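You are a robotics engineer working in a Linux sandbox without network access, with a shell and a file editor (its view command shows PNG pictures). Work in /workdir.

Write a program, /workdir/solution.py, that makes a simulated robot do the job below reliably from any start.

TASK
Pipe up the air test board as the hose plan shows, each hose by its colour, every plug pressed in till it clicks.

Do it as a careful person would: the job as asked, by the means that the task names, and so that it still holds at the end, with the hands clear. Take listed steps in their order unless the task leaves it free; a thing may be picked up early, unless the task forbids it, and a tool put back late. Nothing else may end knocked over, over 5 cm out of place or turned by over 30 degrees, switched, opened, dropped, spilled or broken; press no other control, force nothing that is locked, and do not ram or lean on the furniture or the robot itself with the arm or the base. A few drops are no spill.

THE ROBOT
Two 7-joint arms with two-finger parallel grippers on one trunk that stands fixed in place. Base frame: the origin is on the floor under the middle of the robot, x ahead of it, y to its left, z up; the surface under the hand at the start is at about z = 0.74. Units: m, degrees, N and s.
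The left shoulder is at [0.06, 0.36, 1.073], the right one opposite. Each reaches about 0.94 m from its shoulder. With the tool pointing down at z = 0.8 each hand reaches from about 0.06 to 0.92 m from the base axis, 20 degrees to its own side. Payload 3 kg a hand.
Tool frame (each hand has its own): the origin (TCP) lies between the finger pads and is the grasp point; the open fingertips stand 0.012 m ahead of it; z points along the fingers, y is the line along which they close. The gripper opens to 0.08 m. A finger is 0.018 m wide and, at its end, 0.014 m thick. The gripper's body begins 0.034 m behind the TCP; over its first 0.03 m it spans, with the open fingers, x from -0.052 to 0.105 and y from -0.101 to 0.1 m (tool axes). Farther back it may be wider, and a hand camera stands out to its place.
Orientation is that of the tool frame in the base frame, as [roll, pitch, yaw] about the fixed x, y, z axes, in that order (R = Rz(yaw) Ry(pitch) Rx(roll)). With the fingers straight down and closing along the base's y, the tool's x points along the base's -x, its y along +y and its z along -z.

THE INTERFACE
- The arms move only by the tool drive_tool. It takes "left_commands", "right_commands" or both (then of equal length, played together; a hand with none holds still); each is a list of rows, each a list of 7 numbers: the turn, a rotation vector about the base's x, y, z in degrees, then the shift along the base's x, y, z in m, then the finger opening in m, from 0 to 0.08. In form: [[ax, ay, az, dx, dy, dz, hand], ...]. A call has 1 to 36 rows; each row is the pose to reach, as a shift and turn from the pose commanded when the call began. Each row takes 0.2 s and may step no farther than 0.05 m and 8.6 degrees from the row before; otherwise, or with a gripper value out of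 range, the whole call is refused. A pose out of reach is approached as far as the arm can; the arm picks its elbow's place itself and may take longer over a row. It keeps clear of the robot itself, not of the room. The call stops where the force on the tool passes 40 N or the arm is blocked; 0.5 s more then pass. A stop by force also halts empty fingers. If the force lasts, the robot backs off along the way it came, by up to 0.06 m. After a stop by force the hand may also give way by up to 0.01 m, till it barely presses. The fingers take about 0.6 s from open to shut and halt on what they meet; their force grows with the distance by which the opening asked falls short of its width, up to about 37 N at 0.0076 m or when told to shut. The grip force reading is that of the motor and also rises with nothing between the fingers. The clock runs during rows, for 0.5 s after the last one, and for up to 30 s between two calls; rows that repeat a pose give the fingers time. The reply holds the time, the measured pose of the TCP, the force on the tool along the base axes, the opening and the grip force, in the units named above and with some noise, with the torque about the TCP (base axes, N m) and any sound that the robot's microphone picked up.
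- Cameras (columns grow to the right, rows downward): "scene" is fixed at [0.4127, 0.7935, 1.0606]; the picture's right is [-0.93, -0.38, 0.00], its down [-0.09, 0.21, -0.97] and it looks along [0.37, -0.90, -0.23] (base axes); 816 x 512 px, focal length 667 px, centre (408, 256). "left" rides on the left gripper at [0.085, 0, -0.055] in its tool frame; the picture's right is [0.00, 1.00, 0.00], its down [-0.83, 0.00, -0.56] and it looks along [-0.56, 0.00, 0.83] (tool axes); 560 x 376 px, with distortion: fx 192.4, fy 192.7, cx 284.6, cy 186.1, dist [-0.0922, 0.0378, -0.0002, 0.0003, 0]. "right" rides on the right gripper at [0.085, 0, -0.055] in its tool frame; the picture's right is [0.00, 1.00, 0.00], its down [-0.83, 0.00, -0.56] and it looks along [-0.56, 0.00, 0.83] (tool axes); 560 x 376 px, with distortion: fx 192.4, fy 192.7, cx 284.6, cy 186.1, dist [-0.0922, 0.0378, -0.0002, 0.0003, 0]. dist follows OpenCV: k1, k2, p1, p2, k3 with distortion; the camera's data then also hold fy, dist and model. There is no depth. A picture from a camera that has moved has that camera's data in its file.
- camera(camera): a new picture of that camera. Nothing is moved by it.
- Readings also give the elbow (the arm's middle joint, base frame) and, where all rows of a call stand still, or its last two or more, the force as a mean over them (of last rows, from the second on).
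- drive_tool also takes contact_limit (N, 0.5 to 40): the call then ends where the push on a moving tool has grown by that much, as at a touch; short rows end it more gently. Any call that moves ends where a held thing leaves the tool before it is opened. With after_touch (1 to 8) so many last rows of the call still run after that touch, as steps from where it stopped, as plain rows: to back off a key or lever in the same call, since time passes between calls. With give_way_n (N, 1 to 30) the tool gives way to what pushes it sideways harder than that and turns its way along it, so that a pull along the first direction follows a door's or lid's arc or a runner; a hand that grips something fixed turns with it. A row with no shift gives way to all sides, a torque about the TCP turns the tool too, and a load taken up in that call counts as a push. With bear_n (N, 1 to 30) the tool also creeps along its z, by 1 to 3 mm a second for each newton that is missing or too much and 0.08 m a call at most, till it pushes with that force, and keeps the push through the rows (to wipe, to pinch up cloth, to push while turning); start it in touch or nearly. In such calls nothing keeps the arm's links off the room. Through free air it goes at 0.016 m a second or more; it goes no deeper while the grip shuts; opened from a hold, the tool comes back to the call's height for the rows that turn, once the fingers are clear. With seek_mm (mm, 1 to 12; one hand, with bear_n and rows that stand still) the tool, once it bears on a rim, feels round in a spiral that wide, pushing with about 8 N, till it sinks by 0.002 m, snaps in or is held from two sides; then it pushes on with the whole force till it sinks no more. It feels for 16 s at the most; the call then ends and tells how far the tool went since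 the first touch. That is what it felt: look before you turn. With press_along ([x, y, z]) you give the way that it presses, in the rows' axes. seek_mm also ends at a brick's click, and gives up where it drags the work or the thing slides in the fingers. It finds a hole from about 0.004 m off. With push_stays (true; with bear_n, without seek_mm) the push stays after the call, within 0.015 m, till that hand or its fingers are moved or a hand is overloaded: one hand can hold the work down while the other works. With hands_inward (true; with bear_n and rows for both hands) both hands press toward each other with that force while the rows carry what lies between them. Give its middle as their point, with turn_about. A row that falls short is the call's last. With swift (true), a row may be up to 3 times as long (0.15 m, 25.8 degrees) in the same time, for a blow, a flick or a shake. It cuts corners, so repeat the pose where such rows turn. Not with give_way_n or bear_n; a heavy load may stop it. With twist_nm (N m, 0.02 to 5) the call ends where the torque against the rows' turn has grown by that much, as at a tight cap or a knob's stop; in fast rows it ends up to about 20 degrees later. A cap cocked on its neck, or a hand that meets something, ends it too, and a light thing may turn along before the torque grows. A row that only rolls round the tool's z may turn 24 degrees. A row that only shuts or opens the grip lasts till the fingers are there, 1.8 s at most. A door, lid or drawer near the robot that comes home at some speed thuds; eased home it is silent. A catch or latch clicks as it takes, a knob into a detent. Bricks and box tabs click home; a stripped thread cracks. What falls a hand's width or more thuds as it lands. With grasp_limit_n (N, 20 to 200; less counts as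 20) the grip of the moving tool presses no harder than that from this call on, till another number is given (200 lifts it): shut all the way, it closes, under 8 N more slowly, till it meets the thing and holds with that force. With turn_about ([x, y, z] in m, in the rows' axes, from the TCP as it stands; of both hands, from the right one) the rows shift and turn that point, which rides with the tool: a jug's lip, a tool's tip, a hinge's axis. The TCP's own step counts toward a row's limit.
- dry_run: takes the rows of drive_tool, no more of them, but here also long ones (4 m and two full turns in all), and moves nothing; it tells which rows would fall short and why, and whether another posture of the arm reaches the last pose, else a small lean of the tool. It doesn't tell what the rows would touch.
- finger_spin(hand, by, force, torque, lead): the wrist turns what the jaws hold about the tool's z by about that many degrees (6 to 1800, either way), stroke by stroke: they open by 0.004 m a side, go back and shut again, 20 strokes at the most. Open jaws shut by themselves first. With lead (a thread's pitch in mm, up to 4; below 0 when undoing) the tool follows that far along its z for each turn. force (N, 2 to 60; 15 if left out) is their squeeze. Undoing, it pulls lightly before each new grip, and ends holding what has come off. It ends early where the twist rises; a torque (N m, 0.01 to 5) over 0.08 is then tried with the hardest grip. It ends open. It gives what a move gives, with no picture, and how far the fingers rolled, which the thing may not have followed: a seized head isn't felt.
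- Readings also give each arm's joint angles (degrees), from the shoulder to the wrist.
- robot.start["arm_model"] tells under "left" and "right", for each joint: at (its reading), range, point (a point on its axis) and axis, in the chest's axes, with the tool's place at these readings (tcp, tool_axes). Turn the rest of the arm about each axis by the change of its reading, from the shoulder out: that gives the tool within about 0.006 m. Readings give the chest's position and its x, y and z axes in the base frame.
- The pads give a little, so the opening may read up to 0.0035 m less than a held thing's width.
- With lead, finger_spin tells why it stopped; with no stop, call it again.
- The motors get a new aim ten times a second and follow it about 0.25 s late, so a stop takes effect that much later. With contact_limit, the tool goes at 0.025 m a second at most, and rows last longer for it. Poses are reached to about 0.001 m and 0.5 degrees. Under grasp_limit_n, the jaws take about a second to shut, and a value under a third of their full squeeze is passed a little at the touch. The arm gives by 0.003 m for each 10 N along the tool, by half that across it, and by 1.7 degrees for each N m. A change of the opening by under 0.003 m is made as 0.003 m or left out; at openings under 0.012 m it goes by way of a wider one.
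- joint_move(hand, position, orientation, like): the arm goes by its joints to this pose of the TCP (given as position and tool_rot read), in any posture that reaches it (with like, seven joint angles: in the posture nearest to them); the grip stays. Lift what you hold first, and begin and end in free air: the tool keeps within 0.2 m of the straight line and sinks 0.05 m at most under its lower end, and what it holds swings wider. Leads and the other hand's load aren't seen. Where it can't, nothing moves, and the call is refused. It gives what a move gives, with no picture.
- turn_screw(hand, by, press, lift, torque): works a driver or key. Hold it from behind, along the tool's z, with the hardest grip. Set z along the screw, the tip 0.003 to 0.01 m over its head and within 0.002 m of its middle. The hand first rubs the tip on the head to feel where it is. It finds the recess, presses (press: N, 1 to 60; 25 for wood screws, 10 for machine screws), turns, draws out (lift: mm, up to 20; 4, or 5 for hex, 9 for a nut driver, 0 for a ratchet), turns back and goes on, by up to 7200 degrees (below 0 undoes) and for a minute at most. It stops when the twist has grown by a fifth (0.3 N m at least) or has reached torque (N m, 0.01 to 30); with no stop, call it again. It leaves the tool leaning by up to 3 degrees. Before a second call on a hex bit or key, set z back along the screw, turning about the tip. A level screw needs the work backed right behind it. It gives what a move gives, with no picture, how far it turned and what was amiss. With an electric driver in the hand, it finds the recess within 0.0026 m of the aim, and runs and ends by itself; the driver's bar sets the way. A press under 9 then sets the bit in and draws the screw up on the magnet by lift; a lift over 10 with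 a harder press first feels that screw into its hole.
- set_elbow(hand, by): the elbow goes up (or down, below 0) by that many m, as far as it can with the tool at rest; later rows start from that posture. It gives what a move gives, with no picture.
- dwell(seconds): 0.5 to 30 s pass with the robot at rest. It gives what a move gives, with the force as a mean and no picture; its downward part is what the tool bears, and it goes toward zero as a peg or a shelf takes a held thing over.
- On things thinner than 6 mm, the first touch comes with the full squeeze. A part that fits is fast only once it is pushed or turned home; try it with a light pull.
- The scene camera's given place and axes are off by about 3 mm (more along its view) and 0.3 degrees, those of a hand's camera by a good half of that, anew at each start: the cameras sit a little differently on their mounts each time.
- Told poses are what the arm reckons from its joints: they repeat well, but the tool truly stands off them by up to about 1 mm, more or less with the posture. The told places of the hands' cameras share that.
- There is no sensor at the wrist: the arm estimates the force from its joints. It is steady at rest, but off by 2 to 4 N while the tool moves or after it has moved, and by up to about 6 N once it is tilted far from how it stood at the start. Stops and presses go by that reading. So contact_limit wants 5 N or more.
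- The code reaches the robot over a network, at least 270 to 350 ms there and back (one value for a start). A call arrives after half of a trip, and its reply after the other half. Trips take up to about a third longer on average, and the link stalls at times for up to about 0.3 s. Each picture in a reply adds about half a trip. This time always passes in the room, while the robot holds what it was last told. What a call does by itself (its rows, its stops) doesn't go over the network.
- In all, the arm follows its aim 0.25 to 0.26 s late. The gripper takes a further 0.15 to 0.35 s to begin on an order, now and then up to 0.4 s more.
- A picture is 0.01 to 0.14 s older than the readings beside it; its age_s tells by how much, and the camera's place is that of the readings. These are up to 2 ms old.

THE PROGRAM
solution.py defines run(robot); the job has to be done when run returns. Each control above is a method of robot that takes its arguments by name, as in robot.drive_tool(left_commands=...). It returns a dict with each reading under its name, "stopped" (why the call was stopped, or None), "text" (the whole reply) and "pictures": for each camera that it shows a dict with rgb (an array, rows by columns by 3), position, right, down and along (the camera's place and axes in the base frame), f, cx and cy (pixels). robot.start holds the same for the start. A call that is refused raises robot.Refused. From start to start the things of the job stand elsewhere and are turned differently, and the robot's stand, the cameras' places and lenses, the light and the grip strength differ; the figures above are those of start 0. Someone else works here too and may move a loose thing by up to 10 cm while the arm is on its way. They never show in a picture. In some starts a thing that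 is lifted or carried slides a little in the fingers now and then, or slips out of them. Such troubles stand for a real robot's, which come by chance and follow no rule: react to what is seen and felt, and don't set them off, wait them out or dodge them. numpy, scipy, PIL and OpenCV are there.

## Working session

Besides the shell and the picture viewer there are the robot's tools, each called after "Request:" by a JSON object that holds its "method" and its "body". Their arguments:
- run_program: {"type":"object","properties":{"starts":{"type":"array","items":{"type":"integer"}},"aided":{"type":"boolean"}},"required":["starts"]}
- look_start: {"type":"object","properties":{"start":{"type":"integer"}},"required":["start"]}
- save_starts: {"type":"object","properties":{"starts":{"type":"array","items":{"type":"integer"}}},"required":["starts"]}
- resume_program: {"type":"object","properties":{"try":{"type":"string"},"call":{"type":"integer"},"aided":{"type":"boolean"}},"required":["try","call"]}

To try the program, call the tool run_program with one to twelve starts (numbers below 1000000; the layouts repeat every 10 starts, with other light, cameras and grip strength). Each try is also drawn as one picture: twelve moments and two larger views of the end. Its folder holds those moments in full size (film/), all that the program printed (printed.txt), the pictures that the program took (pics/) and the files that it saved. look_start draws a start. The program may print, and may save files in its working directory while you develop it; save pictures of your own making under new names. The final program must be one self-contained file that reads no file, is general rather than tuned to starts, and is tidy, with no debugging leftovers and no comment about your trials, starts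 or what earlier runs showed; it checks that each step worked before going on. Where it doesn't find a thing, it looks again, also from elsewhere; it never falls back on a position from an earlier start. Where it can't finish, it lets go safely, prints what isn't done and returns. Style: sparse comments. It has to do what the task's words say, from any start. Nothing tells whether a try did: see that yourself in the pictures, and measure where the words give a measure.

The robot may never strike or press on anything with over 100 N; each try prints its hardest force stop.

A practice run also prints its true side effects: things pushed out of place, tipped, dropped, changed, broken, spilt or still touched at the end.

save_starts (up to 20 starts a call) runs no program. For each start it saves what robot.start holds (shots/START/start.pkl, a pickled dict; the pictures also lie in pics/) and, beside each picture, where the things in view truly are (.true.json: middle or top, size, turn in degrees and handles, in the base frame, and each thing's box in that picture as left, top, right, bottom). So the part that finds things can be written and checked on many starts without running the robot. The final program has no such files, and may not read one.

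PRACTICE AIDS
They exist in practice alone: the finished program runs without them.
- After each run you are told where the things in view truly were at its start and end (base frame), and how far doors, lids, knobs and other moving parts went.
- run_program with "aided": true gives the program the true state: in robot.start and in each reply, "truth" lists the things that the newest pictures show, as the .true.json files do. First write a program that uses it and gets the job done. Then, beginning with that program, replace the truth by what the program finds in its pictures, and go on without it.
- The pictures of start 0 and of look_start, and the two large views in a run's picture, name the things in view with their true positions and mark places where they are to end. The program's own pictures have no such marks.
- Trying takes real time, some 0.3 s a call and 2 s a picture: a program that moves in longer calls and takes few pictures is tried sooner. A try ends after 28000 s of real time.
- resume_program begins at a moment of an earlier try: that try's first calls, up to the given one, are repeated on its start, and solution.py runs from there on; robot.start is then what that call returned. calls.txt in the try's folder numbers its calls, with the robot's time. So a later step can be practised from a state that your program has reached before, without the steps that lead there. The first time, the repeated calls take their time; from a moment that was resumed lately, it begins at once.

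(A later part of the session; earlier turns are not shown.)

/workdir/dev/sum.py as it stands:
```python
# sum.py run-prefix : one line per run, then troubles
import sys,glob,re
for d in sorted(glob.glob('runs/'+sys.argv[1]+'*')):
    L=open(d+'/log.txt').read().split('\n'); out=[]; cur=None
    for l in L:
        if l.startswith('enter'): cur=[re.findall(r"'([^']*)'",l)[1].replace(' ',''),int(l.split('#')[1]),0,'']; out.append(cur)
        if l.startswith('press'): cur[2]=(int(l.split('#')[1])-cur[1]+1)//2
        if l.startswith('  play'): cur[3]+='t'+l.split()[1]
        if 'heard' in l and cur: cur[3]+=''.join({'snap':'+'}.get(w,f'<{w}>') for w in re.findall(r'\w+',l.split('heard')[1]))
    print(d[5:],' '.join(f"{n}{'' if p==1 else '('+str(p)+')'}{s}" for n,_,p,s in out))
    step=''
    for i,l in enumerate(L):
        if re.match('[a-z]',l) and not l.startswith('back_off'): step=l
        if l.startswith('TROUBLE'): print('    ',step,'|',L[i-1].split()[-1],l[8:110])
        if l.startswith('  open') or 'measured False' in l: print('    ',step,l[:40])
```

```bash
cd /workdir && cat src/b_vision.py
```

```text
class View:
    """A picture with its camera; `blinds` are the places, axes and openings of the hands in it."""

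    def __init__(self, picture, hand=None, blinds=()):
        self.hand, self.blinds = hand, blinds
        rgb = picture["rgb"].astype(np.float32)
        cast = np.median(rgb[::4, ::4] / (rgb[::4, ::4].mean(2, keepdims=True) + 1), (0, 1))
        self.rgb = rgb / np.clip(cast / cast.mean(), 0.85, 1.15)
        self.grey, self.value = self.rgb.mean(2), self.rgb.max(2)
        self.focal = np.array([picture["f"], picture.get("fy", picture["f"])])
        self.centre = np.array([picture["cx"], picture["cy"]])
        self.dist = np.array(picture.get("dist", np.zeros(5)), float)
        u, _, v = np.linalg.svd(np.array([picture[k] for k in ("right", "down", "along")], float))
        self.at, self.axes = self.told = np.array(picture["position"], float), u @ v
        self.tints = {}

    def correct(self, error, sway=np.zeros(6)):
        at, axes = self.told
        self.at = at + axes.T @ error[:3] + sway[:3]
        self.axes = turned(error[3:]) @ axes @ turned(sway[3:])
        return self

    def project(self, points):
        c = (points - self.at) @ self.axes.T
        depth = np.maximum(c[..., 2], 0.01)
        x, y = c[..., 0] / depth, c[..., 1] / depth
        k1, k2, p1, p2, k3 = self.dist
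        r2 = np.minimum(x * x + y * y, 4.0)
        k = 1 + r2 * (k1 + r2 * (k2 + r2 * k3))
        u = x * k + 2 * p1 * x * y + p2 * (r2 + 2 * x * x)
        v = y * k + 2 * p2 * x * y + p1 * (r2 + 2 * y * y)
        return np.where(c[..., 2:] > 0.01, np.stack([u, v], -1) * self.focal + self.centre, -99.0)

    def sample(self, image, points):
        return pixels(image, self.project(points))

    def sees(self, points):
        """Whether points lie in the picture and clear of the hands."""
        uv = self.project(points)
        seen = np.all((uv > 3) & (uv < np.array(self.grey.shape[::-1]) - 4), -1)
        for at, axes, opening in self.blinds:
            eye, ends = (self.at - at) @ axes, (points - at) @ axes
            for box in hand_boxes(opening)[:5] * MM:
                cuts = (box.reshape(3, 2) + [-0.0004, 0.0004] - eye[:, None]) / (ends - eye + 1e-9)[..., None]
                seen &= cuts.min(-1).max(-1).clip(0) > cuts.max(-1).min(-1).clip(None, 1)
        return seen

    def tint(self, colour):
        """How much of that colour each pixel holds: 0 for all greys."""
        if colour not in self.tints:
            r, g, b = np.moveaxis(self.rgb, 2, 0)
            if colour == "blue":
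                tint = np.minimum(b - r, np.minimum(2.8 * (g - r), 2.6 * (b - g)))
            elif colour == "yellow":
                tint = np.minimum(r, g) - b
            else:
                tint = r - np.maximum(g, b) - 2 * np.maximum(g - b - 0.1 * r, 0)
            self.tints[colour] = tint
        return self.tints[colour]

    def purity(self, colour):
        """About 1 on a hose or plug of that colour, whatever the light."""
        return self.tint(colour) / (0.62 * self.value + 8)


def pixels(image, uv):
    flat = uv.reshape(-1, uv.shape[-2], 2).astype(np.float32)
    return cv2.remap(image, flat, None, cv2.INTER_LINEAR).reshape(uv.shape[:-1])


def hand_boxes(opening):
    """The hand as boxes in mm along the tool's axes: fingers, body, cable box, wrist."""
    g = opening / 2 / MM
    return np.array([
        (-9, 9, g, g + 14.5, -9, 12), (-9, 9, -g - 14.5, -g, -9, 12),
        (-10, 10, g + 4, g + 26, -34, -14), (-10, 10, -g - 26, -g - 4, -34, -14),
        (-22, 22, -101, 100, -60, -34), (-31, 31, -101, 100, -100, -60),
        (-52, -22, -18, 18, -90, -44), (-45, 45, -45, 45, -260, -100),
    ])


def spot_board(views):
    """Rough place of the board, from the pattern of its dark port mouths."""
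    xs, ys = np.arange(0.42, 1.04, MM), np.arange(-0.5, 0.5, MM)
    plane = grid(Z * (TABLE + PORT_HEIGHT), X, Y, xs, ys)
    rim = [(round(5 * np.cos(a)), round(5 * np.sin(a))) for a in np.arange(12) * np.pi / 6]
    dark = np.zeros(plane.shape[:2], np.float32)
    for view in views:
        level = cv2.GaussianBlur(np.log(view.sample(view.value, plane) + 20), (0, 0), 1.0)
        hole = np.min([np.roll(level, step, (0, 1)) for step in rim], 0) - level
        dark = np.maximum(dark, cv2.dilate(hole.clip(0, 0.3), np.ones((5, 5))))
    best = (-1, None)
    for yaw in range(-25, 26):
        steps = np.round(np.array(list(PORTS.values())) @ turned(Z * np.radians(yaw))[:2, :2].T).astype(int)
        total = sum(dark[110 + u:400 + u, 240 + v:760 + v] for u, v in steps)
        total = cv2.GaussianBlur(total, (0, 0), 1.5)
        i, j = np.unravel_index(total.argmax(), total.shape)
        if total[i, j] > best[0]:
            best = total[i, j], Board(xs[110 + i], ys[240 + j], TABLE + PORT_HEIGHT, yaw)
    return best[1]


def find_mouth(view, at, reach):
    """The pixel of the open port mouth near `at`, or None."""
    sight = view.at - at
    if not view.sees(at) or sight[2] < 0.33 * np.linalg.norm(sight) or np.linalg.norm(sight) > 0.33:
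        return None
    step, half = 0.25 * MM, 22
    radius = np.hypot(*np.mgrid[-half:half + 1, -half:half + 1]) * step
    pattern = np.clip((radius - 0.0031) / 0.0008 + 0.5, 0, 1).astype(np.float32)
    n = round(reach / step)
    span = np.arange(-n - half, n + half + 1) * step
    patch = view.sample(view.grey, grid(at, X, Y, span, span))
    match = cv2.matchTemplate(patch, pattern, cv2.TM_CCOEFF_NORMED, mask=np.float32(radius < 0.0056))
    match = np.nan_to_num(match, posinf=0, neginf=0)
    i, j = np.unravel_index(match.argmax(), match.shape)
    if match[i, j] < 0.82 or min(i, j) == 0 or max(i, j) == 2 * n:
        return None
    di, dj = [(a - c) / (2 * (a + c - 2 * b) - 1e-9) for a, b, c in (match[i - 1:i + 2, j], match[i, j - 1:j + 2])]
    return view.project(at + np.array([i + di - n, j + dj - n, 0]) * step)


def find_mouths(view, board, names, reach):
    found = {name: find_mouth(view, board.port(name), reach) for name in names}
    return {name: uv for name, uv in found.items() if uv is not None}


def adjust(views, board, errors, reach):
    """Fit the board's place and the two cameras' mounting errors to the port mouths seen."""
    seen = [find_mouths(view.correct(errors[view.hand]), board, PORTS, reach) for view in views]
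    spread = np.r_[0.05, 0.05, 0.002, 0.1, ([0.0015] * 3 + [0.003] * 3) * 2, ([0.0004] * 3 + [0.001] * 3) * len(views)]
    first = np.r_[board.origin, np.radians(board.yaw), np.zeros(len(spread) - 4)]
    first[2] = TABLE + PORT_HEIGHT

    def unpack(x):
        x = first + x * spread
        return Board(*x[:3], np.degrees(x[3])), dict(zip(HANDS, x[4:16].reshape(2, 6))), x[16:].reshape(-1, 6)

    def misfit(x):
        guess, mounts, sways = unpack(x)
        rows = [x]
        for view, mouths, sway in zip(views, seen, sways):
            if mouths:
                view.correct(mounts[view.hand], sway)
                off = view.project(np.array([guess.port(n) for n in mouths])) - list(mouths.values())
                rows.append(np.arcsinh(off.ravel() / 0.15))
        return np.concatenate(rows)

    fit = least_squares(misfit, np.zeros(len(spread)), max_nfev=25)
    good = np.sum(np.abs(fit.fun[len(spread):]).reshape(-1, 2).max(1) < 2)
    board, errors, _ = unpack(fit.x)
    for view in views:
        view.correct(errors[view.hand])
    return board, errors, good


def anchor(view, board, names, near):
    """Shift the camera so that the port mouths round a place fall where the picture has them."""
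    rows, wants = [np.eye(3) / 0.0008], [np.zeros(3)]
    for name, uv in find_mouths(view, board, names, 0.003).items():
        at = board.port(name)
        weight = 1 / (0.2 + 3 * np.linalg.norm(at - near))
        rows.append((view.project(at - np.eye(3) * 1e-5) - view.project(at)).T / 1e-5 * weight)
        wants.append((uv - view.project(at)) * weight)
    view.at = view.at + np.linalg.lstsq(np.vstack(rows), np.concatenate(wants), rcond=None)[0]
    return view


def spot_sign(views, board):
    """Place of the hose plan, from the pattern of its white port circles."""
    spots = []
    for view in views:
        level = np.log(view.rgb.min(2) + 10)
        spots.append((cv2.GaussianBlur(level, (0, 0), 1.6) - cv2.GaussianBlur(level, (0, 0), 3.5)).clip(-0.1, 0.1))

    def search(at, yaw, reach, step, turns):
        span = np.arange(-reach, reach + step / 2, step)
        feet = grid(at, X, Y, span[np.abs(span) < 0.15], span)
        for turn in turns:
            sign = Sign(0, 0, yaw + turn)
            total = sum(view.sample(spot, feet + sign.port(n)) for view, spot in zip(views, spots) for n in PORTS)
            yield total.max(), Sign(*feet[np.unravel_index(total.argmax(), total.shape)][:2], sign.yaw)

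    rough = sorted(search(board.at(290, 0) * [1, 1, 0], 0, 0.3, 0.004, range(-36, 37, 2)), key=lambda f: -f[0])
    fine = (found for _, sign in rough[:4]
            for found in search(sign.origin * [1, 1, 0], sign.yaw, 0.006, MM, np.arange(-2, 2.1, 0.5)))
    return max(fine, key=lambda f: f[0])[1]


def read_plan(views, sign):
    """The drawn lines as (colour, near port, far port), in the order of work."""
    lines = []
    for ends in itertools.combinations(PORTS, 2):
        a, b = sign.port(ends[0]), sign.port(ends[1])
        way, length = unit(b - a), np.linalg.norm(b - a)
        strip = grid(a, way, np.cross(way, sign.axes[:, 2]), np.arange(0.01, length - 0.01, 0.002), np.arange(-2, 3) * MM)
        for colour in COLOURS:
            drawn = np.max([view.sample(view.purity(colour), strip).max(1) for view in views], 0)
            lines.append((np.mean(drawn > 0.2), colour, *sorted(ends, key=lambda n: (PORTS[n][0], -PORTS[n][1]))))
    plan = []
    for share, colour, near, far in sorted(lines, reverse=True):
        if share > 0.6 and not any(near in link or far in link for link in plan):
            plan.append((colour, near, far))
    return sorted(plan, key=lambda link: (COLOURS.index(link[0]), link[1]))


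def outline(view, at, axis):
    """Points round the barrel's silhouette, with their outward normals in the picture."""
    across = unit(np.cross(axis, view.at - at))
    angles = np.linspace(0, 2 * np.pi, 48, endpoint=False)[:, None]
    ring = np.cos(angles) * across + np.sin(angles) * np.cross(across, axis)
    points = np.concatenate([at + along * axis + radius * ring for along, radius in RIMS])
    hull = cv2.convexHull(view.project(points).astype(np.float32), returnPoints=False).ravel()
    points = points[np.r_[hull, hull[0]]]
    edges = np.diff(view.project(points), axis=0)
    lengths = np.linalg.norm(edges, axis=1) + 1e-9
    run = np.r_[0, np.cumsum(lengths)]
    stops = (np.arange(72) + 0.5) / 72 * run[-1]
    normals = (edges[:, ::-1] * [1, -1] / lengths[:, None])[np.searchsorted(run, stops) - 1]
    points = np.stack([np.interp(stops, run, column) for column in points.T], 1)
    keep = view.sees(points) & (np.abs((points - at) @ across) > 0.003)
    return points[keep], normals[keep]


def find_edges(view, colour, uv, normals, reach):
    """How far along each normal the colour ends, and how sharply."""
    steps = np.arange(-reach - 1, reach + 1.01, 0.25)
    profile = pixels(view.tint(colour), uv[:, None] + steps[:, None] * normals[:, None]).clip(0)
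    drop, steps = profile[:, :-8] - profile[:, 8:], steps[4:-4]
    peak = (drop * np.exp(-0.3 * (steps / reach) ** 2)).argmax(1)
    top = drop[np.arange(len(uv)), peak]
    near = np.abs(steps - steps[peak][:, None]) < 1.3
    share = near * (drop - 0.6 * top[:, None]).clip(0) + 1e-9
    return (share * steps).sum(1) / share.sum(1), top / (np.percentile(profile.max(1), 70) + 10)


def fit_plug(views, colour, plug, firm_at, firm_axis, reach=0.004):
    """Fit the barrel's outline to the pictures; the `firm` matrices weigh moves from the guess."""
    at, axis, score = plug.at, plug.axis, 0.0
    for share in (1, 1, 0.6, 0.4, 0.25, 0.15, 0.1, 0.1):
        # Unknowns: shift, turn, and how many pixels the blur eats off the outline.
        prior = np.zeros((8, 7))
        prior[:3, :3], prior[3:6, 3:6] = firm_at, firm_axis @ np.cross(np.eye(3), axis).T
        prior[6, 3:6], prior[7, 6] = 100 * axis, 20
        rows, wants = [prior], [firm_at @ (plug.at - at), firm_axis @ (plug.axis - axis), [0, 20 * 0.24]]
        scores = []
        for view in views:
            points, normals = outline(view, at, axis)
            if len(points) < 8:
                continue
            uv = view.project(points)
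            span = max(2.0, share * reach * view.focal[0] / np.linalg.norm(view.at - at))
            off, sharp = find_edges(view, colour, uv, normals, span)
            slope = np.stack([((view.project(points + e * 1e-5) - uv) * normals).sum(1) / 1e-5 for e in np.eye(3)], 1)
            weight = np.clip((sharp - 0.15) / 0.25, 0, 1) / np.hypot(1, (off + 0.24) / (0.25 * span)) / 0.4
            rows.append(np.c_[slope, np.cross(points - at, slope), -np.ones(len(off))] * weight[:, None])
            wants.append(off * weight)
            core = at + np.linspace(-0.013, 0.006, 9)[:, None] * axis
            shown = view.sees(core)
            filled = np.mean(view.sample(view.purity(colour), core)[shown] > 0.45) if shown.any() else 1
            scores.append(filled * np.mean((sharp > 0.2) & (np.abs(off + 0.24) < 0.7)))
        step = np.linalg.lstsq(np.vstack(rows), np.concatenate(wants), rcond=None)[0]
        at, axis, score = at + step[:3], turned(step[3:6]) @ axis, np.mean(scores or [0])
    return Plug(at, axis, score)


def firmness(axes, spreads):
    return np.array(axes) / np.array(spreads)[:, None]


def barrels(view, colour, plane, least=5.0):
    """Barrel-like blobs on a plane of 1 mm cells: (place, way of the tip, half width in mm)."""
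    mask = np.float32(view.sample(view.purity(colour), plane) > 0.5)
    depth = cv2.distanceTransform(np.uint8(mask), cv2.DIST_L2, 5)
    bulk = cv2.GaussianBlur(depth, (0, 0), 2.5)
    peaks = np.argwhere((bulk == cv2.dilate(bulk, np.ones((9, 9)))) & (depth >= least) & (depth < 13))
    along, aside = np.mgrid[-36:28, -13:14].reshape(2, -1).astype(float)
    wide = np.abs(aside)
    zones = (((along > -14) & (along < 14) & (wide < 6), 1.0), ((np.abs(along) < 12) & (wide > 9), -0.5),
             ((along > 18) & (wide < 6), -0.5), ((along < -25) & (wide < 4), 0.6))
    pattern = sum(zone * weight / zone.sum() for zone, weight in zones)
    angles = np.radians(np.arange(0, 360, 6))[:, None]
    rows, columns = along * np.cos(angles) - aside * np.sin(angles), along * np.sin(angles) + aside * np.cos(angles)
    found = []
    for i, j in peaks:
        scale = np.clip(depth[i, j] / 7.3, 0.75, 1.35)
        k = (pixels(mask, np.stack([j + columns * scale, i + rows * scale], -1)) @ pattern).argmax()
        way = np.cos(angles[k]) * (plane[1, 0] - plane[0, 0]) + np.sin(angles[k]) * (plane[0, 1] - plane[0, 0])
        found.append((plane[i, j] + 4 * way * scale, unit(way), depth[i, j]))
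    return found


def distinct(plugs):
    kept = []
    for plug in sorted(plugs, key=lambda p: -p.score):
        if all(np.linalg.norm(plug.at - other.at) > 0.012 for other in kept):
            kept.append(plug)
    return kept


def table_plane(around, reach, height):
    span = np.arange(-reach, reach, MM)
    return grid(np.r_[around[:2], TABLE + height], X, Y, span, span)


def lying_plugs(view, colour, around, reach):
    level = firmness(np.eye(3), (0.02, 0.02, 0.0008)), firmness(np.eye(3), (0.5, 0.5, 0.02))
    guesses = barrels(view, colour, table_plane(around, reach, 0.007))
    fits = [fit_plug([view], colour, Plug(at, way, 0), *level) for at, way, _ in guesses]
    return distinct(plug for plug in fits if plug.score > 0.7)


def hanging_plugs(view, colour, around, reach):
    span = np.arange(-reach, reach, MM)
    plane = grid(around, unit(np.cross(around - view.at, Z)), Z, span, span)
    upright = firmness(np.eye(3), (0.03, 0.03, 0.03)), firmness(np.eye(3), (0.08, 0.08, 0.08))
    guesses = [view.at + (at - view.at) * 7.3 / width for at, _, width in barrels(view, colour, plane, 4.5)]
    fits = [fit_plug([view], colour, Plug(at, -Z, 0), *upright) for at in guesses]
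    return distinct(plug for plug in fits if plug.score > 0.55 and np.linalg.norm(plug.at - around) < 1.3 * reach)


def uncovered(view, colour, plug):
    """The share of a lying hose that shows, from this plug on, before something covers it."""
    plane = table_plane(plug.at - 0.08 * plug.axis, 0.12, 0.003)
    mask = view.sample(view.purity(colour), plane) > 0.4
    labels = cv2.connectedComponents(np.uint8(mask))[1]
    root = mask & (np.linalg.norm(plane - (plug.at - 0.036 * plug.axis), axis=2) < 0.008)
    return min(1, np.isin(labels, labels[root]).sum() / (6000 * HANG[colour]))
```

```bash
cd /workdir && cat mk.sh dev/log.py dev/L.sh dev/see.py dev/see2.py dev/resume.py; ls; ls runs 2>/dev/null | tail -20; ls dev
```

```text
#!/bin/bash
# mk.sh [limit] [extra files]
L=${1:-99}; shift
(cat src/[a-e]_*.py; sed "s/^LIMIT = 99/LIMIT = $L/" dev/log.py; for f in "$@"; do cat $f; done) > solution.py && python3 -m py_compile solution.py


# ---- dev wrapper ----
import pickle, traceback, os
LIMIT = 99
TROUBLES = 8
def NEED(a, b): return 1000 * (np.linalg.norm(a[0] - 0.0435 * a[1] - b[0] + 0.0435 * b[1]) + 0.046)
def _dev(job):
    H = job.hands; log = open('log.txt', 'w'); n = [0, 0]; views = []; calls = [globals().get('CALL0', 0)]
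    np.set_printoptions(precision=1, suppress=True, linewidth=200)
    def say(*a): print(*a, file=log, flush=True)
    class R:
        def __getattr__(s, k):
            f = getattr(ROBOT, k)
            if not callable(f): return f
            def g(**kw):
                calls[0] += 1; return f(**kw)
            return g
    ROBOT = H.robot; H.robot = R()
    def wrap(o, name, before=None, after=None):
        f = getattr(o, name)
        def g(*a, **k):
            if before: before(*a, **k)
            r = f(*a, **k)
            if after: after(r, *a, **k)
            return r
        setattr(o, name, g)
    def short(h):
        p, A = H.measured(h); p = p * 1000; yaw = yaw_of(np.cross(A[:, 1], Z)); q = (0, 0, 0, yaw, np.degrees(np.arctan2(A[:, 2] @ heading(yaw), -A[2, 2])))
        return f"{h[0]} {p} y{q[3]:.0f} l{q[4]:.0f} F{np.round(H.force(h)).astype(int)} w{H.width(h)*1000:.1f} q{np.round(np.degrees(H.joints(h))).astype(int)[[0,2,3,4,5,6]]}"
    state = {}
    def pre_send(rows):
        now = {h: (H.pose(h), round(max(H.opening[h], 0.013), 3)) for h in HANDS}; g = r = 999; need = 0
        for row in rows[:36]:
            now.update({h: (p, round(max(o, 0.013), 3)) for h, (p, o) in row.items()})
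            g = min(g, hands_gap(*now.values()))
            ends = [(now[h][0][:3] + axes_of(now[h][0]) @ x.at, axes_of(now[h][0]) @ x.axis) for h, x in job.held.items() if x]
            if job.link and ends: ends += [(job.board.port(k) + SEAT * Z, -Z) for k in job.link[1:] if k in job.seated]
            if len(ends) == 2: need = max(need, NEED(*ends))
            if job.sign: r = min([r] + [job.room(p, round(max(o, 0.013), 3)) for p, o in row.values()])
        state.update(g=g, r=r, need=need, used=list(rows[0]))
    def post_take(_, reading):
        t = reading['text']; notes = [l for l in t.split('\n') if l.startswith('heard') or 'reach' in l]
        say(f"  #{calls[0]} t{reading['time_s']:.0f} gap{state.get('g',0):.0f} room{state.get('r',0):.0f} need{state.get('need',0):.0f}", *[short(h) for h in state.get('used', HANDS)], reading['stopped'] or '', *notes)
    wrap(H, 'send', pre_send); wrap(H, 'take', None, post_take)
    def post_look(v, h):
        d = {k: x for k, x in vars(v).items() if k not in ('grey', 'tints', 'value')}; d['rgb'] = v.rgb.round().clip(0, 255).astype(np.uint8)
        pickle.dump({'view': d, 'held': {h: x and tuple(x) for h, x in job.held.items()}, 'link': job.link, 'seated': job.seated, 'truth': H.reading.get('truth'),
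                     'board': job.board and (*job.board.origin, job.board.yaw), 'step': state.get('step')}, open(f'v{calls[0]:04d}.pkl', 'wb'))
        say(f"  #{calls[0]} look {h}")
    wrap(H, 'look', None, post_look)
    def enter(name):
        def f(*a, **k):
            state['step'] = name
            say(f"{name} {[x for x in a if isinstance(x, str)]} after #{calls[0]}")
            if name == 'back_off':
                import sys; say('TROUBLE', sys.exc_info()[1]); n[1] += 1
            if name == 'fetch':
                n[0] += 1
                if len(job.seated) >= 2 * LIMIT: raise SystemExit
            pickle.dump({'aim': H.aim, 'opening': H.opening, 'held': {h: x and tuple(x) for h, x in job.held.items()}, 'errors': H.errors, 'link': job.link, 'seated': job.seated, 'plan': job.plan, 'extra': {k: getattr(job, k) for k in ('unlatched',)},
                         'board': job.board and (*job.board.origin, job.board.yaw), 'sign': job.sign and (*job.sign.origin[:2], job.sign.yaw)}, open(f's{calls[0]:04d}.pkl', 'wb'))
            if n[1] > TROUBLES: raise SystemExit
        return f
    for name in ('survey', 'fetch', 'catch', 'insert', 'pivot', 'enter', 'press', 'unplug', 'let_go', 'back_off', 'inspect', 'sweep', 'lay_down'):
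        if hasattr(job, name): wrap(job, name, enter(name))
    def post_measure(r, h, name, *a):
        p = job.held[h]; at, A = H.measured(h); pickle.dump((at + A @ p.at, A @ p.axis, p.score), open(f'm{calls[0]:04d}.pkl', 'wb')); say(f"  measured {r} at {p.at*1000} angle {grip_angle(p):.1f} side {np.degrees(p.axis[1]):.1f} tip {tip_of(p)*1000} score {p.score:.2f}")
    wrap(job, 'measure', None, post_measure)
    wrap(job, 'play', None, lambda r, *a: say(f'  play {r*1000:.1f}'))
    wrap(job, 'inspect', None, lambda r: say('  open', set(PORTS) - job.seated))
    job.say = say


_init = Job.__init__
def _new(self, robot):
    _init(self, robot); _dev(self)
    if 'HOOK' in globals(): HOOK(self)
Job.__init__ = _new
_run = run
def run(robot):
    try: _run(robot)
    except SystemExit: print('limit')
    except Exception: print(traceback.format_exc()[-700:])
#!/bin/bash
awk -v a=$2 -v b=$3 '{ if (match($0,/^  #[0-9]+/)) n=substr($0,4,RLENGTH-3)+0; if (n>=a && n<=b && $0 !~ /look/) print }' runs/$1/log.txt | sed -E 's/ q\[[^]]*\]//g; s/ t[0-9]+ / /' | cut -c1-${4:-130}
# see.py run cols scale call[:half] ...   crops round the held plug when half is given
exec(open('dev/w.py').read())
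import os
run=glob.glob('runs/'+sys.argv[1]+'*')[0]; ims=[]; sc=float(sys.argv[3])
for a in sys.argv[4:]:
    n,*half=a.split(':'); D=load(f'{run}/v{int(n):04d}.pkl'); v=as_view(D['view']); im=img(v,sc)
    m=[f for f in (f'{run}/m{int(n)+d:04d}.pkl' for d in (0,1)) if os.path.exists(f)]
    if m:
        p=Plug(*load(m[0])); im=draw(v,[p],sc)
        if half:
            u=(v.project(p.at-0.0*Z)*sc).astype(int); r=int(int(half[0])*sc); im=np.pad(im,((r,r),(r,r),(0,0)))[u[1]:u[1]+2*r,u[0]:u[0]+2*r].copy()
    cv2.putText(im,f"{n} {v.hand} {D['step']}",(4,14),0,0.5,(0,255,0),1); ims.append(im)
tile(ims,int(sys.argv[2]))
# see2.py cols scale half run:call ...   both measure views, cropped round the plug
exec(open('dev/w.py').read())
ims=[]; sc=float(sys.argv[2]); r=int(int(sys.argv[3])*sc)
for a in sys.argv[4:]:
    run,n=a.split(':'); run=glob.glob('runs/'+run+'*')[0]; p=Plug(*load(f'{run}/m{int(n):04d}.pkl'))
    for k in (int(n)-1,int(n)):
        D=load(f'{run}/v{k:04d}.pkl'); v=as_view(D['view']); im=draw(v,[p],sc); b=Board(*D['board']); dots(im,v,[b.port(x) for x in PORTS],sc,(255,0,0),1.2)
        u=(v.project(p.at-0.015*Z)*sc).astype(int); im=np.pad(im,((r,r),(r,r),(0,0)))[u[1]:u[1]+2*r,u[0]:u[0]+2*r][::-1,::-1].copy()
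        cv2.putText(im,f"{a[4:]} {v.hand}",(4,14),0,0.5,(0,255,0),1); ims.append(im)
tile(ims,int(sys.argv[1]))
# resume.py run call  -> prints a hook that restores the job's state
import sys,glob,pickle,base64
run=glob.glob('runs/'+sys.argv[1]+'*')[0]; n=int(sys.argv[2])
S=pickle.load(open(f'{run}/s{n:04d}.pkl','rb')); st=pickle.load(open('shots/0/start.pkl','rb'))
S['start']={k:st[k] for k in ('arm_model','chest position')}
print(f'''
import base64
_S = pickle.loads(base64.b64decode({base64.b64encode(pickle.dumps(S))!r}))
CALL0 = {n}
_arm = Arm.__init__
Arm.__init__ = lambda s, start, h: _arm(s, start if 'arm_model' in start else _S['start'], h)
_hands = Hands.__init__
def _hnew(s, robot):
    if 'left_position' not in robot.start:
        robot.start.update({{k: v for k, v in robot.dwell(seconds=0.5).items() if k != 'pictures'}})
    _hands(s, robot)
Hands.__init__ = _hnew
def HOOK(job):
    H = job.hands; H.aim, H.opening, H.errors = _S['aim'], _S['opening'], _S['errors']
    for h, x in _S['held'].items(): job.held[h] = x and Plug(*x)
    job.link, job.seated, job.plan = _S['link'], _S['seated'], _S['plan']
    job.board, job.sign = Board(*_S['board']), Sign(*_S['sign'])
    for k, x in _S.get('extra', {{}}).items(): setattr(job, k, x)
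    job.survey = lambda: None
''')
__pycache__
dev
mk.sh
pics
runs
shots
solution.py
src
start0
v
011_start9
012_start0
013_start0
014_start0
014_start1
015_start1
016_start1
017_start1
018_start0
019_start0
019_start2
019_start4
020_start10
020_start11
020_start13
020_start15
020_start16
020_start17
020_start18
020_start19
L.sh
cam.py
f1.py
f2.py
f3.py
f4.py
f5.py
g1.py
g2.py
kin.py
lib0.py
log.py
m1.py
m10.py
m2.py
m3.py
m4.py
m5.py
m6.py
m7.py
m8.py
m9.py
resume.py
s2.py
see.py
see2.py
show.py
sim.py
sum.py
t1.py
t2.py
t3.py
t4.py
t5.py
t6.py
u1.py
u2.py
u3.py
u4.py
w.py
w1.py
w2.py
w3.py
w4.py
w5.py
w6.py
w7.py
```

```bash
cd /workdir && python3 dev/sum.py 020; ls runs/020_start11 | head -30; ls runs/020_start11/film
```

```text
020_start10 1A+ GATEOUT+ 2A+ PUSHEROUTt0.7+ 3A+ SLIDEOUTt0.9+<pop><pop> 2A+<pop> 2A+ PUSHEROUT+ 1B+ GATEBACK(2)+ 2B+ PUSHERBACK+ 3B+ SLIDEBACK+ AIR+ P+
     press ['right', 'SLIDE OUT'] after #149 | #159 stopped in row 8 (right hand): the force on the tool passed its limit at 43 N (the readings are from a
     inspect [] after #163   open {'PUSHER BACK', '2 B', '3 B', 'SL
     insert ['right', 'PUSHER OUT'] after #193 | #199 this grip does not suit port PUSHER OUT
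     inspect [] after #240   open {'PUSHER BACK', '2 B', '3 B', 'SL
     inspect [] after #411   open set()
020_start11 1A+ GATEOUT+ 2A+ PUSHEROUTt0.4+ 1B+ GATEBACKt1.1+ 2B+ PUSHERBACK+ 3A+ SLIDEOUTt0.5+ 3B+ SLIDEBACK+ AIR+ P+
     insert ['left', '3 A'] after #206   measured False at [-1.  0. 12.] angle 
     inspect [] after #314   open set()
020_start13 1A+ GATEOUT+ 2A+ PUSHEROUT+ 3A+ SLIDEOUT+ 1B+<pop>
     insert ['left', 'GATE BACK'] after #164 | #167 a plug slipped in the fingers
     catch ['left'] after #175 | #182 the free yellow plug was not seen
     catch ['left'] after #185 | #191 the free yellow plug was not seen
     catch ['left'] after #195 | #196 the right hand fell short
     catch ['left'] after #197 | #198 the right hand fell short
     catch ['left'] after #199 | #200 the right hand fell short
     catch ['left'] after #202 | #203 the right hand fell short
     catch ['left'] after #204 | #205 the right hand fell short
     catch ['left'] after #206 | #207 the right hand fell short
020_start15 1A+ GATEOUT+ 2A+ PUSHEROUT+ 3A+ SLIDEOUT+ 1B+ GATEBACK+ 2B+ PUSHERBACK(3)t6.3<pop>
     press ['right', 'PUSHER BACK'] after #214 | #219 the plug went beside port PUSHER BACK
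     insert ['right', 'PUSHER BACK'] after #222 | #226 this grip does not suit port PUSHER BACK
     catch ['right'] after #236 | #242 the free yellow plug was not seen
     catch ['right'] after #246 | #247 the left hand fell short
     catch ['right'] after #248 | #249 the left hand fell short
     catch ['right'] after #250 | #251 the left hand fell short
     catch ['right'] after #253 | #254 the left hand fell short
     catch ['right'] after #255 | #256 the left hand fell short
     catch ['right'] after #257 | #258 the left hand fell short
020_start16 1A+ GATEOUT+ 2A+ PUSHEROUTt0.4<pop>
     press ['right', 'PUSHER OUT'] after #81 | #94 the plug did not click into PUSHER OUT
     insert ['right', 'PUSHER OUT'] after #102 | #106 this grip does not suit port PUSHER OUT
     catch ['right'] after #115 | #124 the right hand missed its plug
     catch ['right'] after #127 | #128 the left hand fell short
     catch ['right'] after #129 | #130 the left hand fell short
     catch ['right'] after #131 | #132 the left hand fell short
     catch ['right'] after #134 | #135 the left hand fell short
     catch ['right'] after #136 | #137 the left hand fell short
     catch ['right'] after #138 | #139 the left hand fell short
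020_start17 1A+ GATEOUT+ 2A+ PUSHEROUT(7)t6.7 PUSHEROUT(3)t6.2<pop> 2A+<pop> 2A+ PUSHEROUT+ 1B+ GATEBACKt1.1+<pop> GATEBACK+ 2B+ PUSHERBACK+ 3At0.5+<pop>
     press ['right', 'PUSHER OUT'] after #96 | #101 the plug went beside port PUSHER OUT
     press ['right', 'PUSHER OUT'] after #112 | #117 the plug went beside port PUSHER OUT
     insert ['right', 'PUSHER OUT'] after #119 | #123 this grip does not suit port PUSHER OUT
     lay_down [] after #125 | #127 this grip does not suit port PUSHER OUT
     insert ['right', 'PUSHER OUT'] after #153 | #159 this grip does not suit port PUSHER OUT
     pivot ['right'] after #181 | #183 a plug slipped in the fingers
     inspect [] after #217   open {'SLIDE BACK', '2 B', 'PUSHER BAC
     press ['left', 'GATE BACK'] after #264 | #273 stopped in row 3 (left hand): the force on the tool passed its limit at 40 N (the readings are from af
     inspect [] after #294   open {'SLIDE BACK', '2 B', 'PUSHER BAC
     insert ['left', 'SLIDE OUT'] after #374 | #379 this grip does not suit port SLIDE OUT
     catch ['left'] after #388 | #397 the left hand missed its plug
020_start18 1A+ GATEOUT+ 2A+ PUSHEROUT(3)+ 3A+ SLIDEOUT(0) SLIDEOUT(0) SLIDEOUT(0)<pop>
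     enter ['right', 'SLIDE OUT'] after #133 | #155 the mouth of port SLIDE OUT was not found
     enter ['right', 'SLIDE OUT'] after #162 | #184 the mouth of port SLIDE OUT was not found
     enter ['right', 'SLIDE OUT'] after #191 | #213 the mouth of port SLIDE OUT was not found
     lay_down [] after #216 | #218 the mouth of port SLIDE OUT was not found
     catch ['right'] after #227 | #234 the free blue plug was not seen
     catch ['right'] after #237 | #252 the free blue plug was lost from sight
     catch ['right'] after #255 | #270 the free blue plug was lost from sight
     catch ['right'] after #274 | #275 the left hand fell short
     catch ['right'] after #276 | #277 the left hand fell short
020_start19 1A+ GATEOUT+ 2A+ PUSHEROUTt1.3<pop> 2A+ PUSHEROUTt6.9<pop> 2A+ PUSHEROUT+ 3A+<pop>
     press ['right', 'PUSHER OUT'] after #87 | #100 the plug did not click into PUSHER OUT
     unplug ['PUSHER OUT'] after #104 | #109 the right hand missed its plug
     insert ['right', 'PUSHER OUT'] after #136   measured False at [-6.1  0.  15. ] ang
     press ['right', 'PUSHER OUT'] after #143 | #148 the plug went beside port PUSHER OUT
     lay_down [] after #151 | #153 the plug went beside port PUSHER OUT
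     inspect [] after #156   open {'3 A', 'PUSHER OUT', 'SLIDE BACK
     inspect [] after #204   open {'3 A', 'SLIDE BACK', 'AIR', 'SLI
     insert ['right', 'SLIDE OUT'] after #239 | #245 this grip does not suit port SLIDE OUT
     catch ['right'] after #255 | #261 the free blue plug was not seen
     catch ['right'] after #264 | #270 the free blue plug was not seen
     catch ['right'] after #274 | #275 the left hand fell short
     catch ['right'] after #276 | #277 the left hand fell short
calls.txt
film
film.png
log.txt
m0033.pkl
m0042.pkl
m0072.pkl
m0082.pkl
m0121.pkl
m0131.pkl
m0168.pkl
m0178.pkl
m0209.pkl
m0219.pkl
m0256.pkl
m0267.pkl
m0297.pkl
m0307.pkl
pics
printed.txt
s0000.pkl
s0011.pkl
s0020.pkl
s0030.pkl
s0033.pkl
s0034.pkl
s0037.pkl
s0042.pkl
s0043.pkl
s0048.pkl
00_0s.png
01_28s.png
02_73s.png
03_100s.png
04_143s.png
05_185s.png
06_262s.png
07_329s.png
08_459s.png
09_573s.png
10_751s.png
11_797s.png
```

```bash
cd /workdir && dev/L.sh 020_start13 150 175 200
```

```text
  #150 gap172 room87 need0 l [ 648.8 -217.7  934.4] y-50 l47 F[-2 -2 -1] w49.9 
  #152 gap172 room87 need0 l [ 648.6 -217.8  934.2] y-50 l47 F[-2 -1 -1] w49.9 
  #154 gap140 room91 need0 l [ 680.  -253.4  934.7] y-50 l47 F[-2  0 -1] w35.9 
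  #155 gap140 room97 need0 l [ 680.1 -253.2  934.8] y-50 l47 F[-2  0  0] w12.9 
pivot ['left'] after #155
  #156 gap20 room36 need272 l [725.4  12.3 846.2] y0 l10 F[-1 -2  1] w12.9 r [ 774.8 -117.8  917.6] y80 l32 F[1 0 0] w12.5 
  #157 gap13 room2 need211 l [708.4  12.5 857.2] y-0 l10 F[ 0  1 -1] w12.9 
insert ['right', '1 B'] after #157
  #158 gap16 room34 need210 l [735.8  66.3 917.9] y-80 l32 F[-1  0  0] w12.9 r [655.5 -55.2 853.9] y10 l45 F[2 1 0] w12.5 
  measured True at [-0.7  0.5 12.8] angle 47.6 side -1.9 tip [16.6 -0.3 28.6] score 0.68
enter ['right', '1 B'] after #160
  #161 gap46 room17 need212 r [654.  -55.3 822.8] y10 l48 F[ 1 -2  5] w12.5 
press ['right', '1 B'] after #161
  #162 gap69 room1 need224 r [653.6 -55.7 814.8] y10 l49 F[ 6  2 18] w12.5  heard: snap
  #163 gap70 room-2 need216 r [652.7 -55.6 814.6] y10 l48 F[2 0 1] w23.8 
  #164 gap70 room4 need216 r [579.6 -68.2 902.1] y10 l48 F[3 0 0] w23.8 
insert ['left', 'GATE BACK'] after #164
  #165 gap86 room105 need216 r [ 578.9 -460.2 1030.3] y0 l0 F[ 2  2 -1] w23.8 
  #166 gap86 room105 need216 r [ 580.  -459.1 1029.6] y0 l0 F[1 0 4] w23.8 
  #167 gap268 room25 need239 l [797.6  36.3 875.1] y35 l16 F[ 1  1 -3] w0.0 stopped in row 27 (left hand): the force on the tool passed its limit at 149 N (the readings are from after the stop); the c
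back_off [] after #167
TROUBLE a plug slipped in the fingers
  #168 gap317 room36 need0 l [795.9  32.5 878.6] y36 l16 F[-1 -2  0] w24.2 r [ 580.3 -459.3 1031.9] y0 l0 F[2 0 0] w23.8 
  #169 gap333 room61 need0 l [ 577.4  456.1 1031.1] y1 l0 F[-2 -1  0] w24.2 
  #170 gap333 room61 need0 l [ 579.8  460.1 1029.5] y0 l0 F[-1 -1  0] w24.2 
unplug ['1 B'] after #170
  #171 gap718 room286 need0 r [ 580.4 -459.3 1031.8] y0 l0 F[2 0 1] w23.8 
  #172 gap327 room27 need0 r [622.9 -60.9 847.5] y10 l47 F[2 0 1] w23.8 
  #173 gap355 room4 need0 r [655.7 -55.8 816.7] y10 l47 F[2 0 2] w23.8 
  #174 gap360 room-1 need0 r [655.6 -55.7 816.7] y10 l47 F[2 0 2] w12.9 
  #175 gap342 room17 need0 r [655.4 -55.8 866.5] y10 l47 F[1 1 0] w12.9  heard: pop
catch ['left'] after #175
```

```bash
cd /workdir && grep -n "#167" runs/020_start13/log.txt | cut -c1-900; sed -n '165,170p' runs/020_start13/calls.txt | cut -c1-1500; ls runs/020_start13/film; cat dev/w.py
```

```text
209:  #167 t426 gap268 room25 need239 l [797.6  36.3 875.1] y35 l16 F[ 1  1 -3] w0.0 q[ 48 -40  55  24  61  54] stopped in row 27 (left hand): the force on the tool passed its limit at 149 N (the readings are from after the stop); the commanded pose is now the measured one
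210:back_off [] after #167
165 416.1 s drive_tool
166 419.7 s joint_move
167 426.2 s drive_tool
168 428.1 s drive_tool
169 432.2 s drive_tool
170 434.8 s joint_move
00_0s.png
01_27s.png
02_56s.png
03_79s.png
04_107s.png
05_138s.png
06_177s.png
07_223s.png
08_286s.png
09_340s.png
10_432s.png
11_533s.png
import sys,pickle,time,glob,json
exec(''.join(open(f).read() for f in sorted(glob.glob('src/[a-e]_*.py'))))
np.set_printoptions(precision=2,suppress=True,linewidth=170)
def load(f): return pickle.load(open(f,'rb'))
def as_view(d):
    v=View.__new__(View); vars(v).update(d); v.rgb=np.float32(v.rgb); v.grey=v.rgb.mean(2); v.value=v.rgb.max(2); v.tints={}
    if 'blinds' not in d: v.blinds=[(*d['tool'],d['opening'])]
    return v
def survey(k):
    D=load(f'runs/011_start{k}/look.pkl'); return [as_view(d) for d in D['views']],D
def img(view,sc=1): return cv2.resize(view.rgb.clip(0,255).astype(np.uint8),None,fx=sc,fy=sc,interpolation=cv2.INTER_CUBIC)
def dots(im,view,pts,sc=1,col=(0,255,0),r=1.5):
    for u in (view.project(np.array(pts).reshape(-1,3))+0.5)*sc-0.5: cv2.circle(im,tuple(int(round(x*16)) for x in u),int(r*16),col,-1,cv2.LINE_AA,4)
    return im
def draw(view,plugs,sc=1,im=None):
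    im=img(view,sc) if im is None else im
    for p in plugs:
        pts,n=outline(view,p.at,p.axis)
        if len(pts): dots(im,view,pts,sc,r=0.5)
        u=(view.project(tip_of(p))+0.5)*sc-0.5; cv2.circle(im,tuple(int(round(x)) for x in u),2,(255,0,255),-1); cv2.putText(im,'%.2f'%p.score,tuple(int(x) for x in u),0,0.4,(255,255,255))
    return im
def tile(ims,cols,out='v/a.png'):
    H=max(i.shape[0] for i in ims);W=max(i.shape[1] for i in ims); rows=(len(ims)+cols-1)//cols
    o=np.zeros((H*rows,W*cols,3),np.uint8)
    for k,i in enumerate(ims): o[k//cols*H:k//cols*H+i.shape[0],k%cols*W:k%cols*W+i.shape[1]]=i
    cv2.imwrite(out,o[...,::-1])
def fitted(k):
    vs,D=survey(k); b,E=load('v/boards.pkl')[k]
    return [v.correct(E[v.hand]) for v in vs],Board(*b['origin'],b['yaw']),E

class Fake:
    def __init__(s,k): s.start=load(f'shots/{k}/start.pkl')
def job_of(k):
    j=Job(Fake(k)); vs,j.board,j.hands.errors=fitted(k); j.sign=Sign(*load('v/signs.pkl')[k]); return j,vs
```

View /workdir/runs/020_start11/film.png

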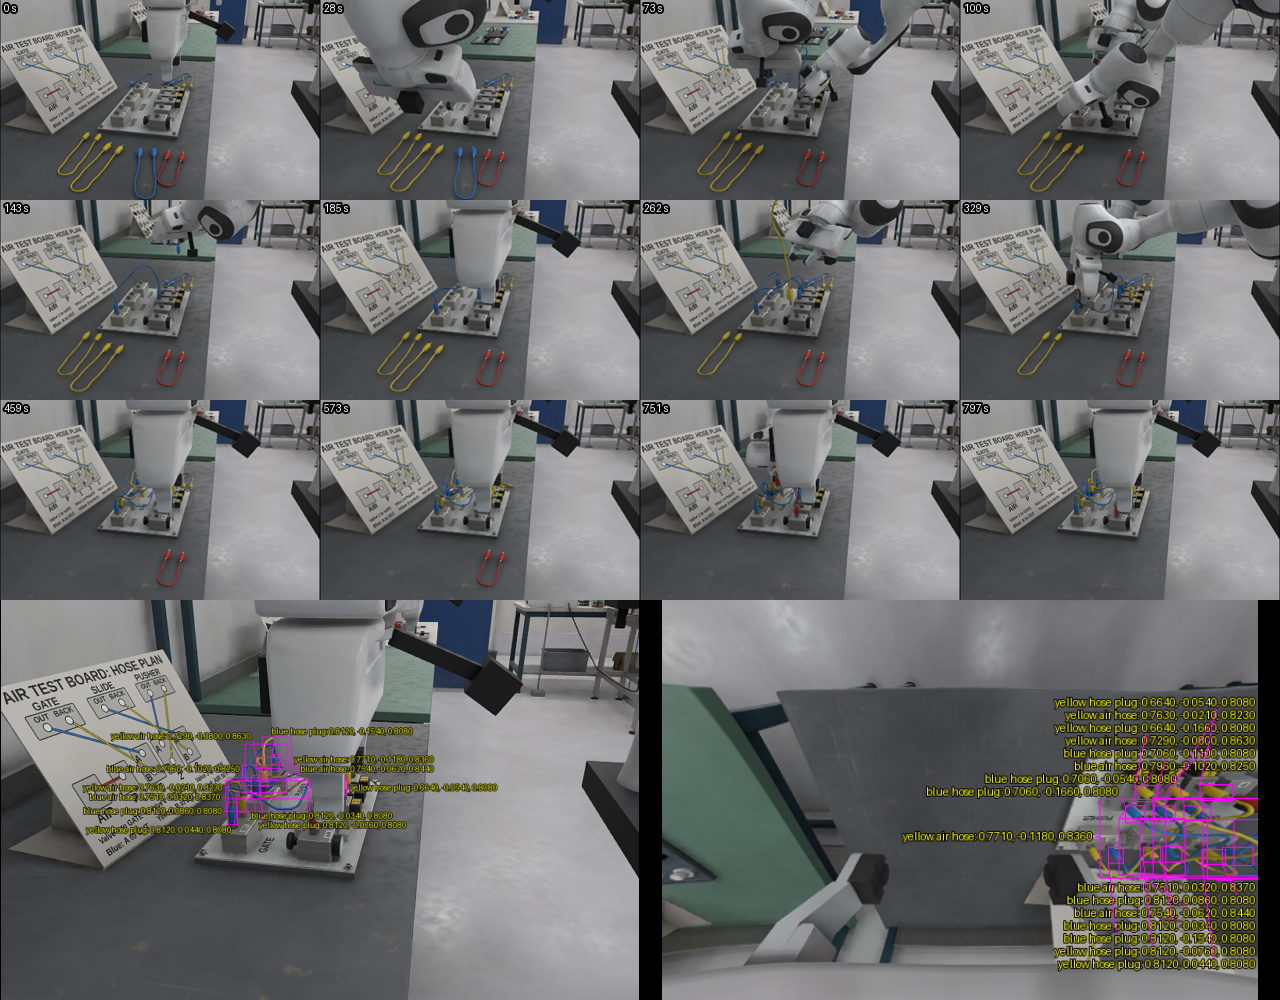

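```bash
cd /workdir && ls runs/020_start17/m*.pkl runs/020_start18/m*.pkl | xargs -n1 basename | tr '\n' ' '; python3 dev/see2.py 4 5 32 020_start17:83 020_start18:133 020_start19:142 020_start15:209; dev/L.sh 020_start17 78 101 150
```

```text
m0034.pkl m0043.pkl m0071.pkl m0080.pkl m0083.pkl m0107.pkl m0123.pkl m0149.pkl m0159.pkl m0200.pkl m0210.pkl m0249.pkl m0259.pkl m0263.pkl m0286.pkl m0322.pkl m0332.pkl m0363.pkl m0379.pkl m0032.pkl m0041.pkl m0070.pkl m0080.pkl m0116.pkl m0127.pkl m0133.pkl m0162.pkl m0191.pkl   #78 gap33 room66 need167 l [751.8  96.4 917.7] y-60 l32 F[ 0  0 -2] w79.4 
  measured True at [-5.2  1.  14.9] angle 3.3 side -0.3 tip [-3.8  0.9 38.4] score 0.87
  #81 gap37 room58 need167 r [805.8 -56.3 861.2] y10 l3 F[0 0 2] w12.9 
  measured True at [-5.1  1.1 14.7] angle 4.0 side -0.6 tip [-3.5  0.8 38.1] score 0.89
enter ['right', 'PUSHER OUT'] after #83
  #84 gap39 room25 need165 r [807.2 -55.5 832.5] y10 l4 F[-1  1  9] w12.9 
  #85 gap40 room32 need162 r [805.9 -56.2 840. ] y10 l4 F[-1  2  0] w12.9 
  #86 gap41 room25 need163 r [808.2 -55.2 832.8] y10 l4 F[-4  0 11] w12.9 
  #87 gap41 room32 need163 r [808.2 -55.3 839.2] y10 l4 F[-1  2  0] w12.9 
  #88 gap38 room25 need160 r [806.4 -55.7 835.8] y10 l5 F[-2  0 13] w12.9 
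  #89 gap39 room32 need160 r [804.2 -56.1 839.3] y10 l4 F[-1  2  0] w12.9 
  #90 gap38 room25 need161 r [807.5 -53.7 835. ] y10 l5 F[-1  0 14] w12.9 
  #91 gap38 room32 need161 r [805.7 -54.3 840.2] y10 l4 F[1 2 2] w12.9 
  #92 gap41 room25 need163 r [808.  -57.8 835. ] y10 l5 F[ 0  2 13] w12.9 
  #93 gap41 room32 need163 r [806.7 -57.7 839.9] y10 l4 F[-1  0  1] w12.9 
  #94 gap42 room25 need165 r [811.6 -54.7 833.1] y10 l5 F[ 1  1 11] w12.9 
  #95 gap42 room32 need165 r [810.2 -55.5 839.5] y10 l4 F[-1  1  0] w12.9 
  #96 gap37 room25 need158 r [801.9 -56.9 827.8] y10 l4 F[-2  0  3] w12.9 
press ['right', 'PUSHER OUT'] after #96
  #97 gap37 room10 need157 r [802.1 -57.1 824.8] y10 l5 F[ 1  0 21] w12.9 
  #98 gap37 room6 need156 r [802.5 -57.  824.4] y10 l5 F[ 2  0 24] w12.9 
  #99 gap35 room24 need156 r [801.7 -53.9 825.8] y10 l4 F[-1  0  1] w12.9 
  #100 gap41 room24 need160 r [803.5 -60.4 825.4] y10 l4 F[-1  1  0] w12.9 
  #101 gap38 room24 need158 r [802.4 -57.3 825.8] y10 l4 F[-1  0  1] w12.9 
  play 6.7
back_off [] after #101
TROUBLE the plug went beside port PUSHER OUT
```

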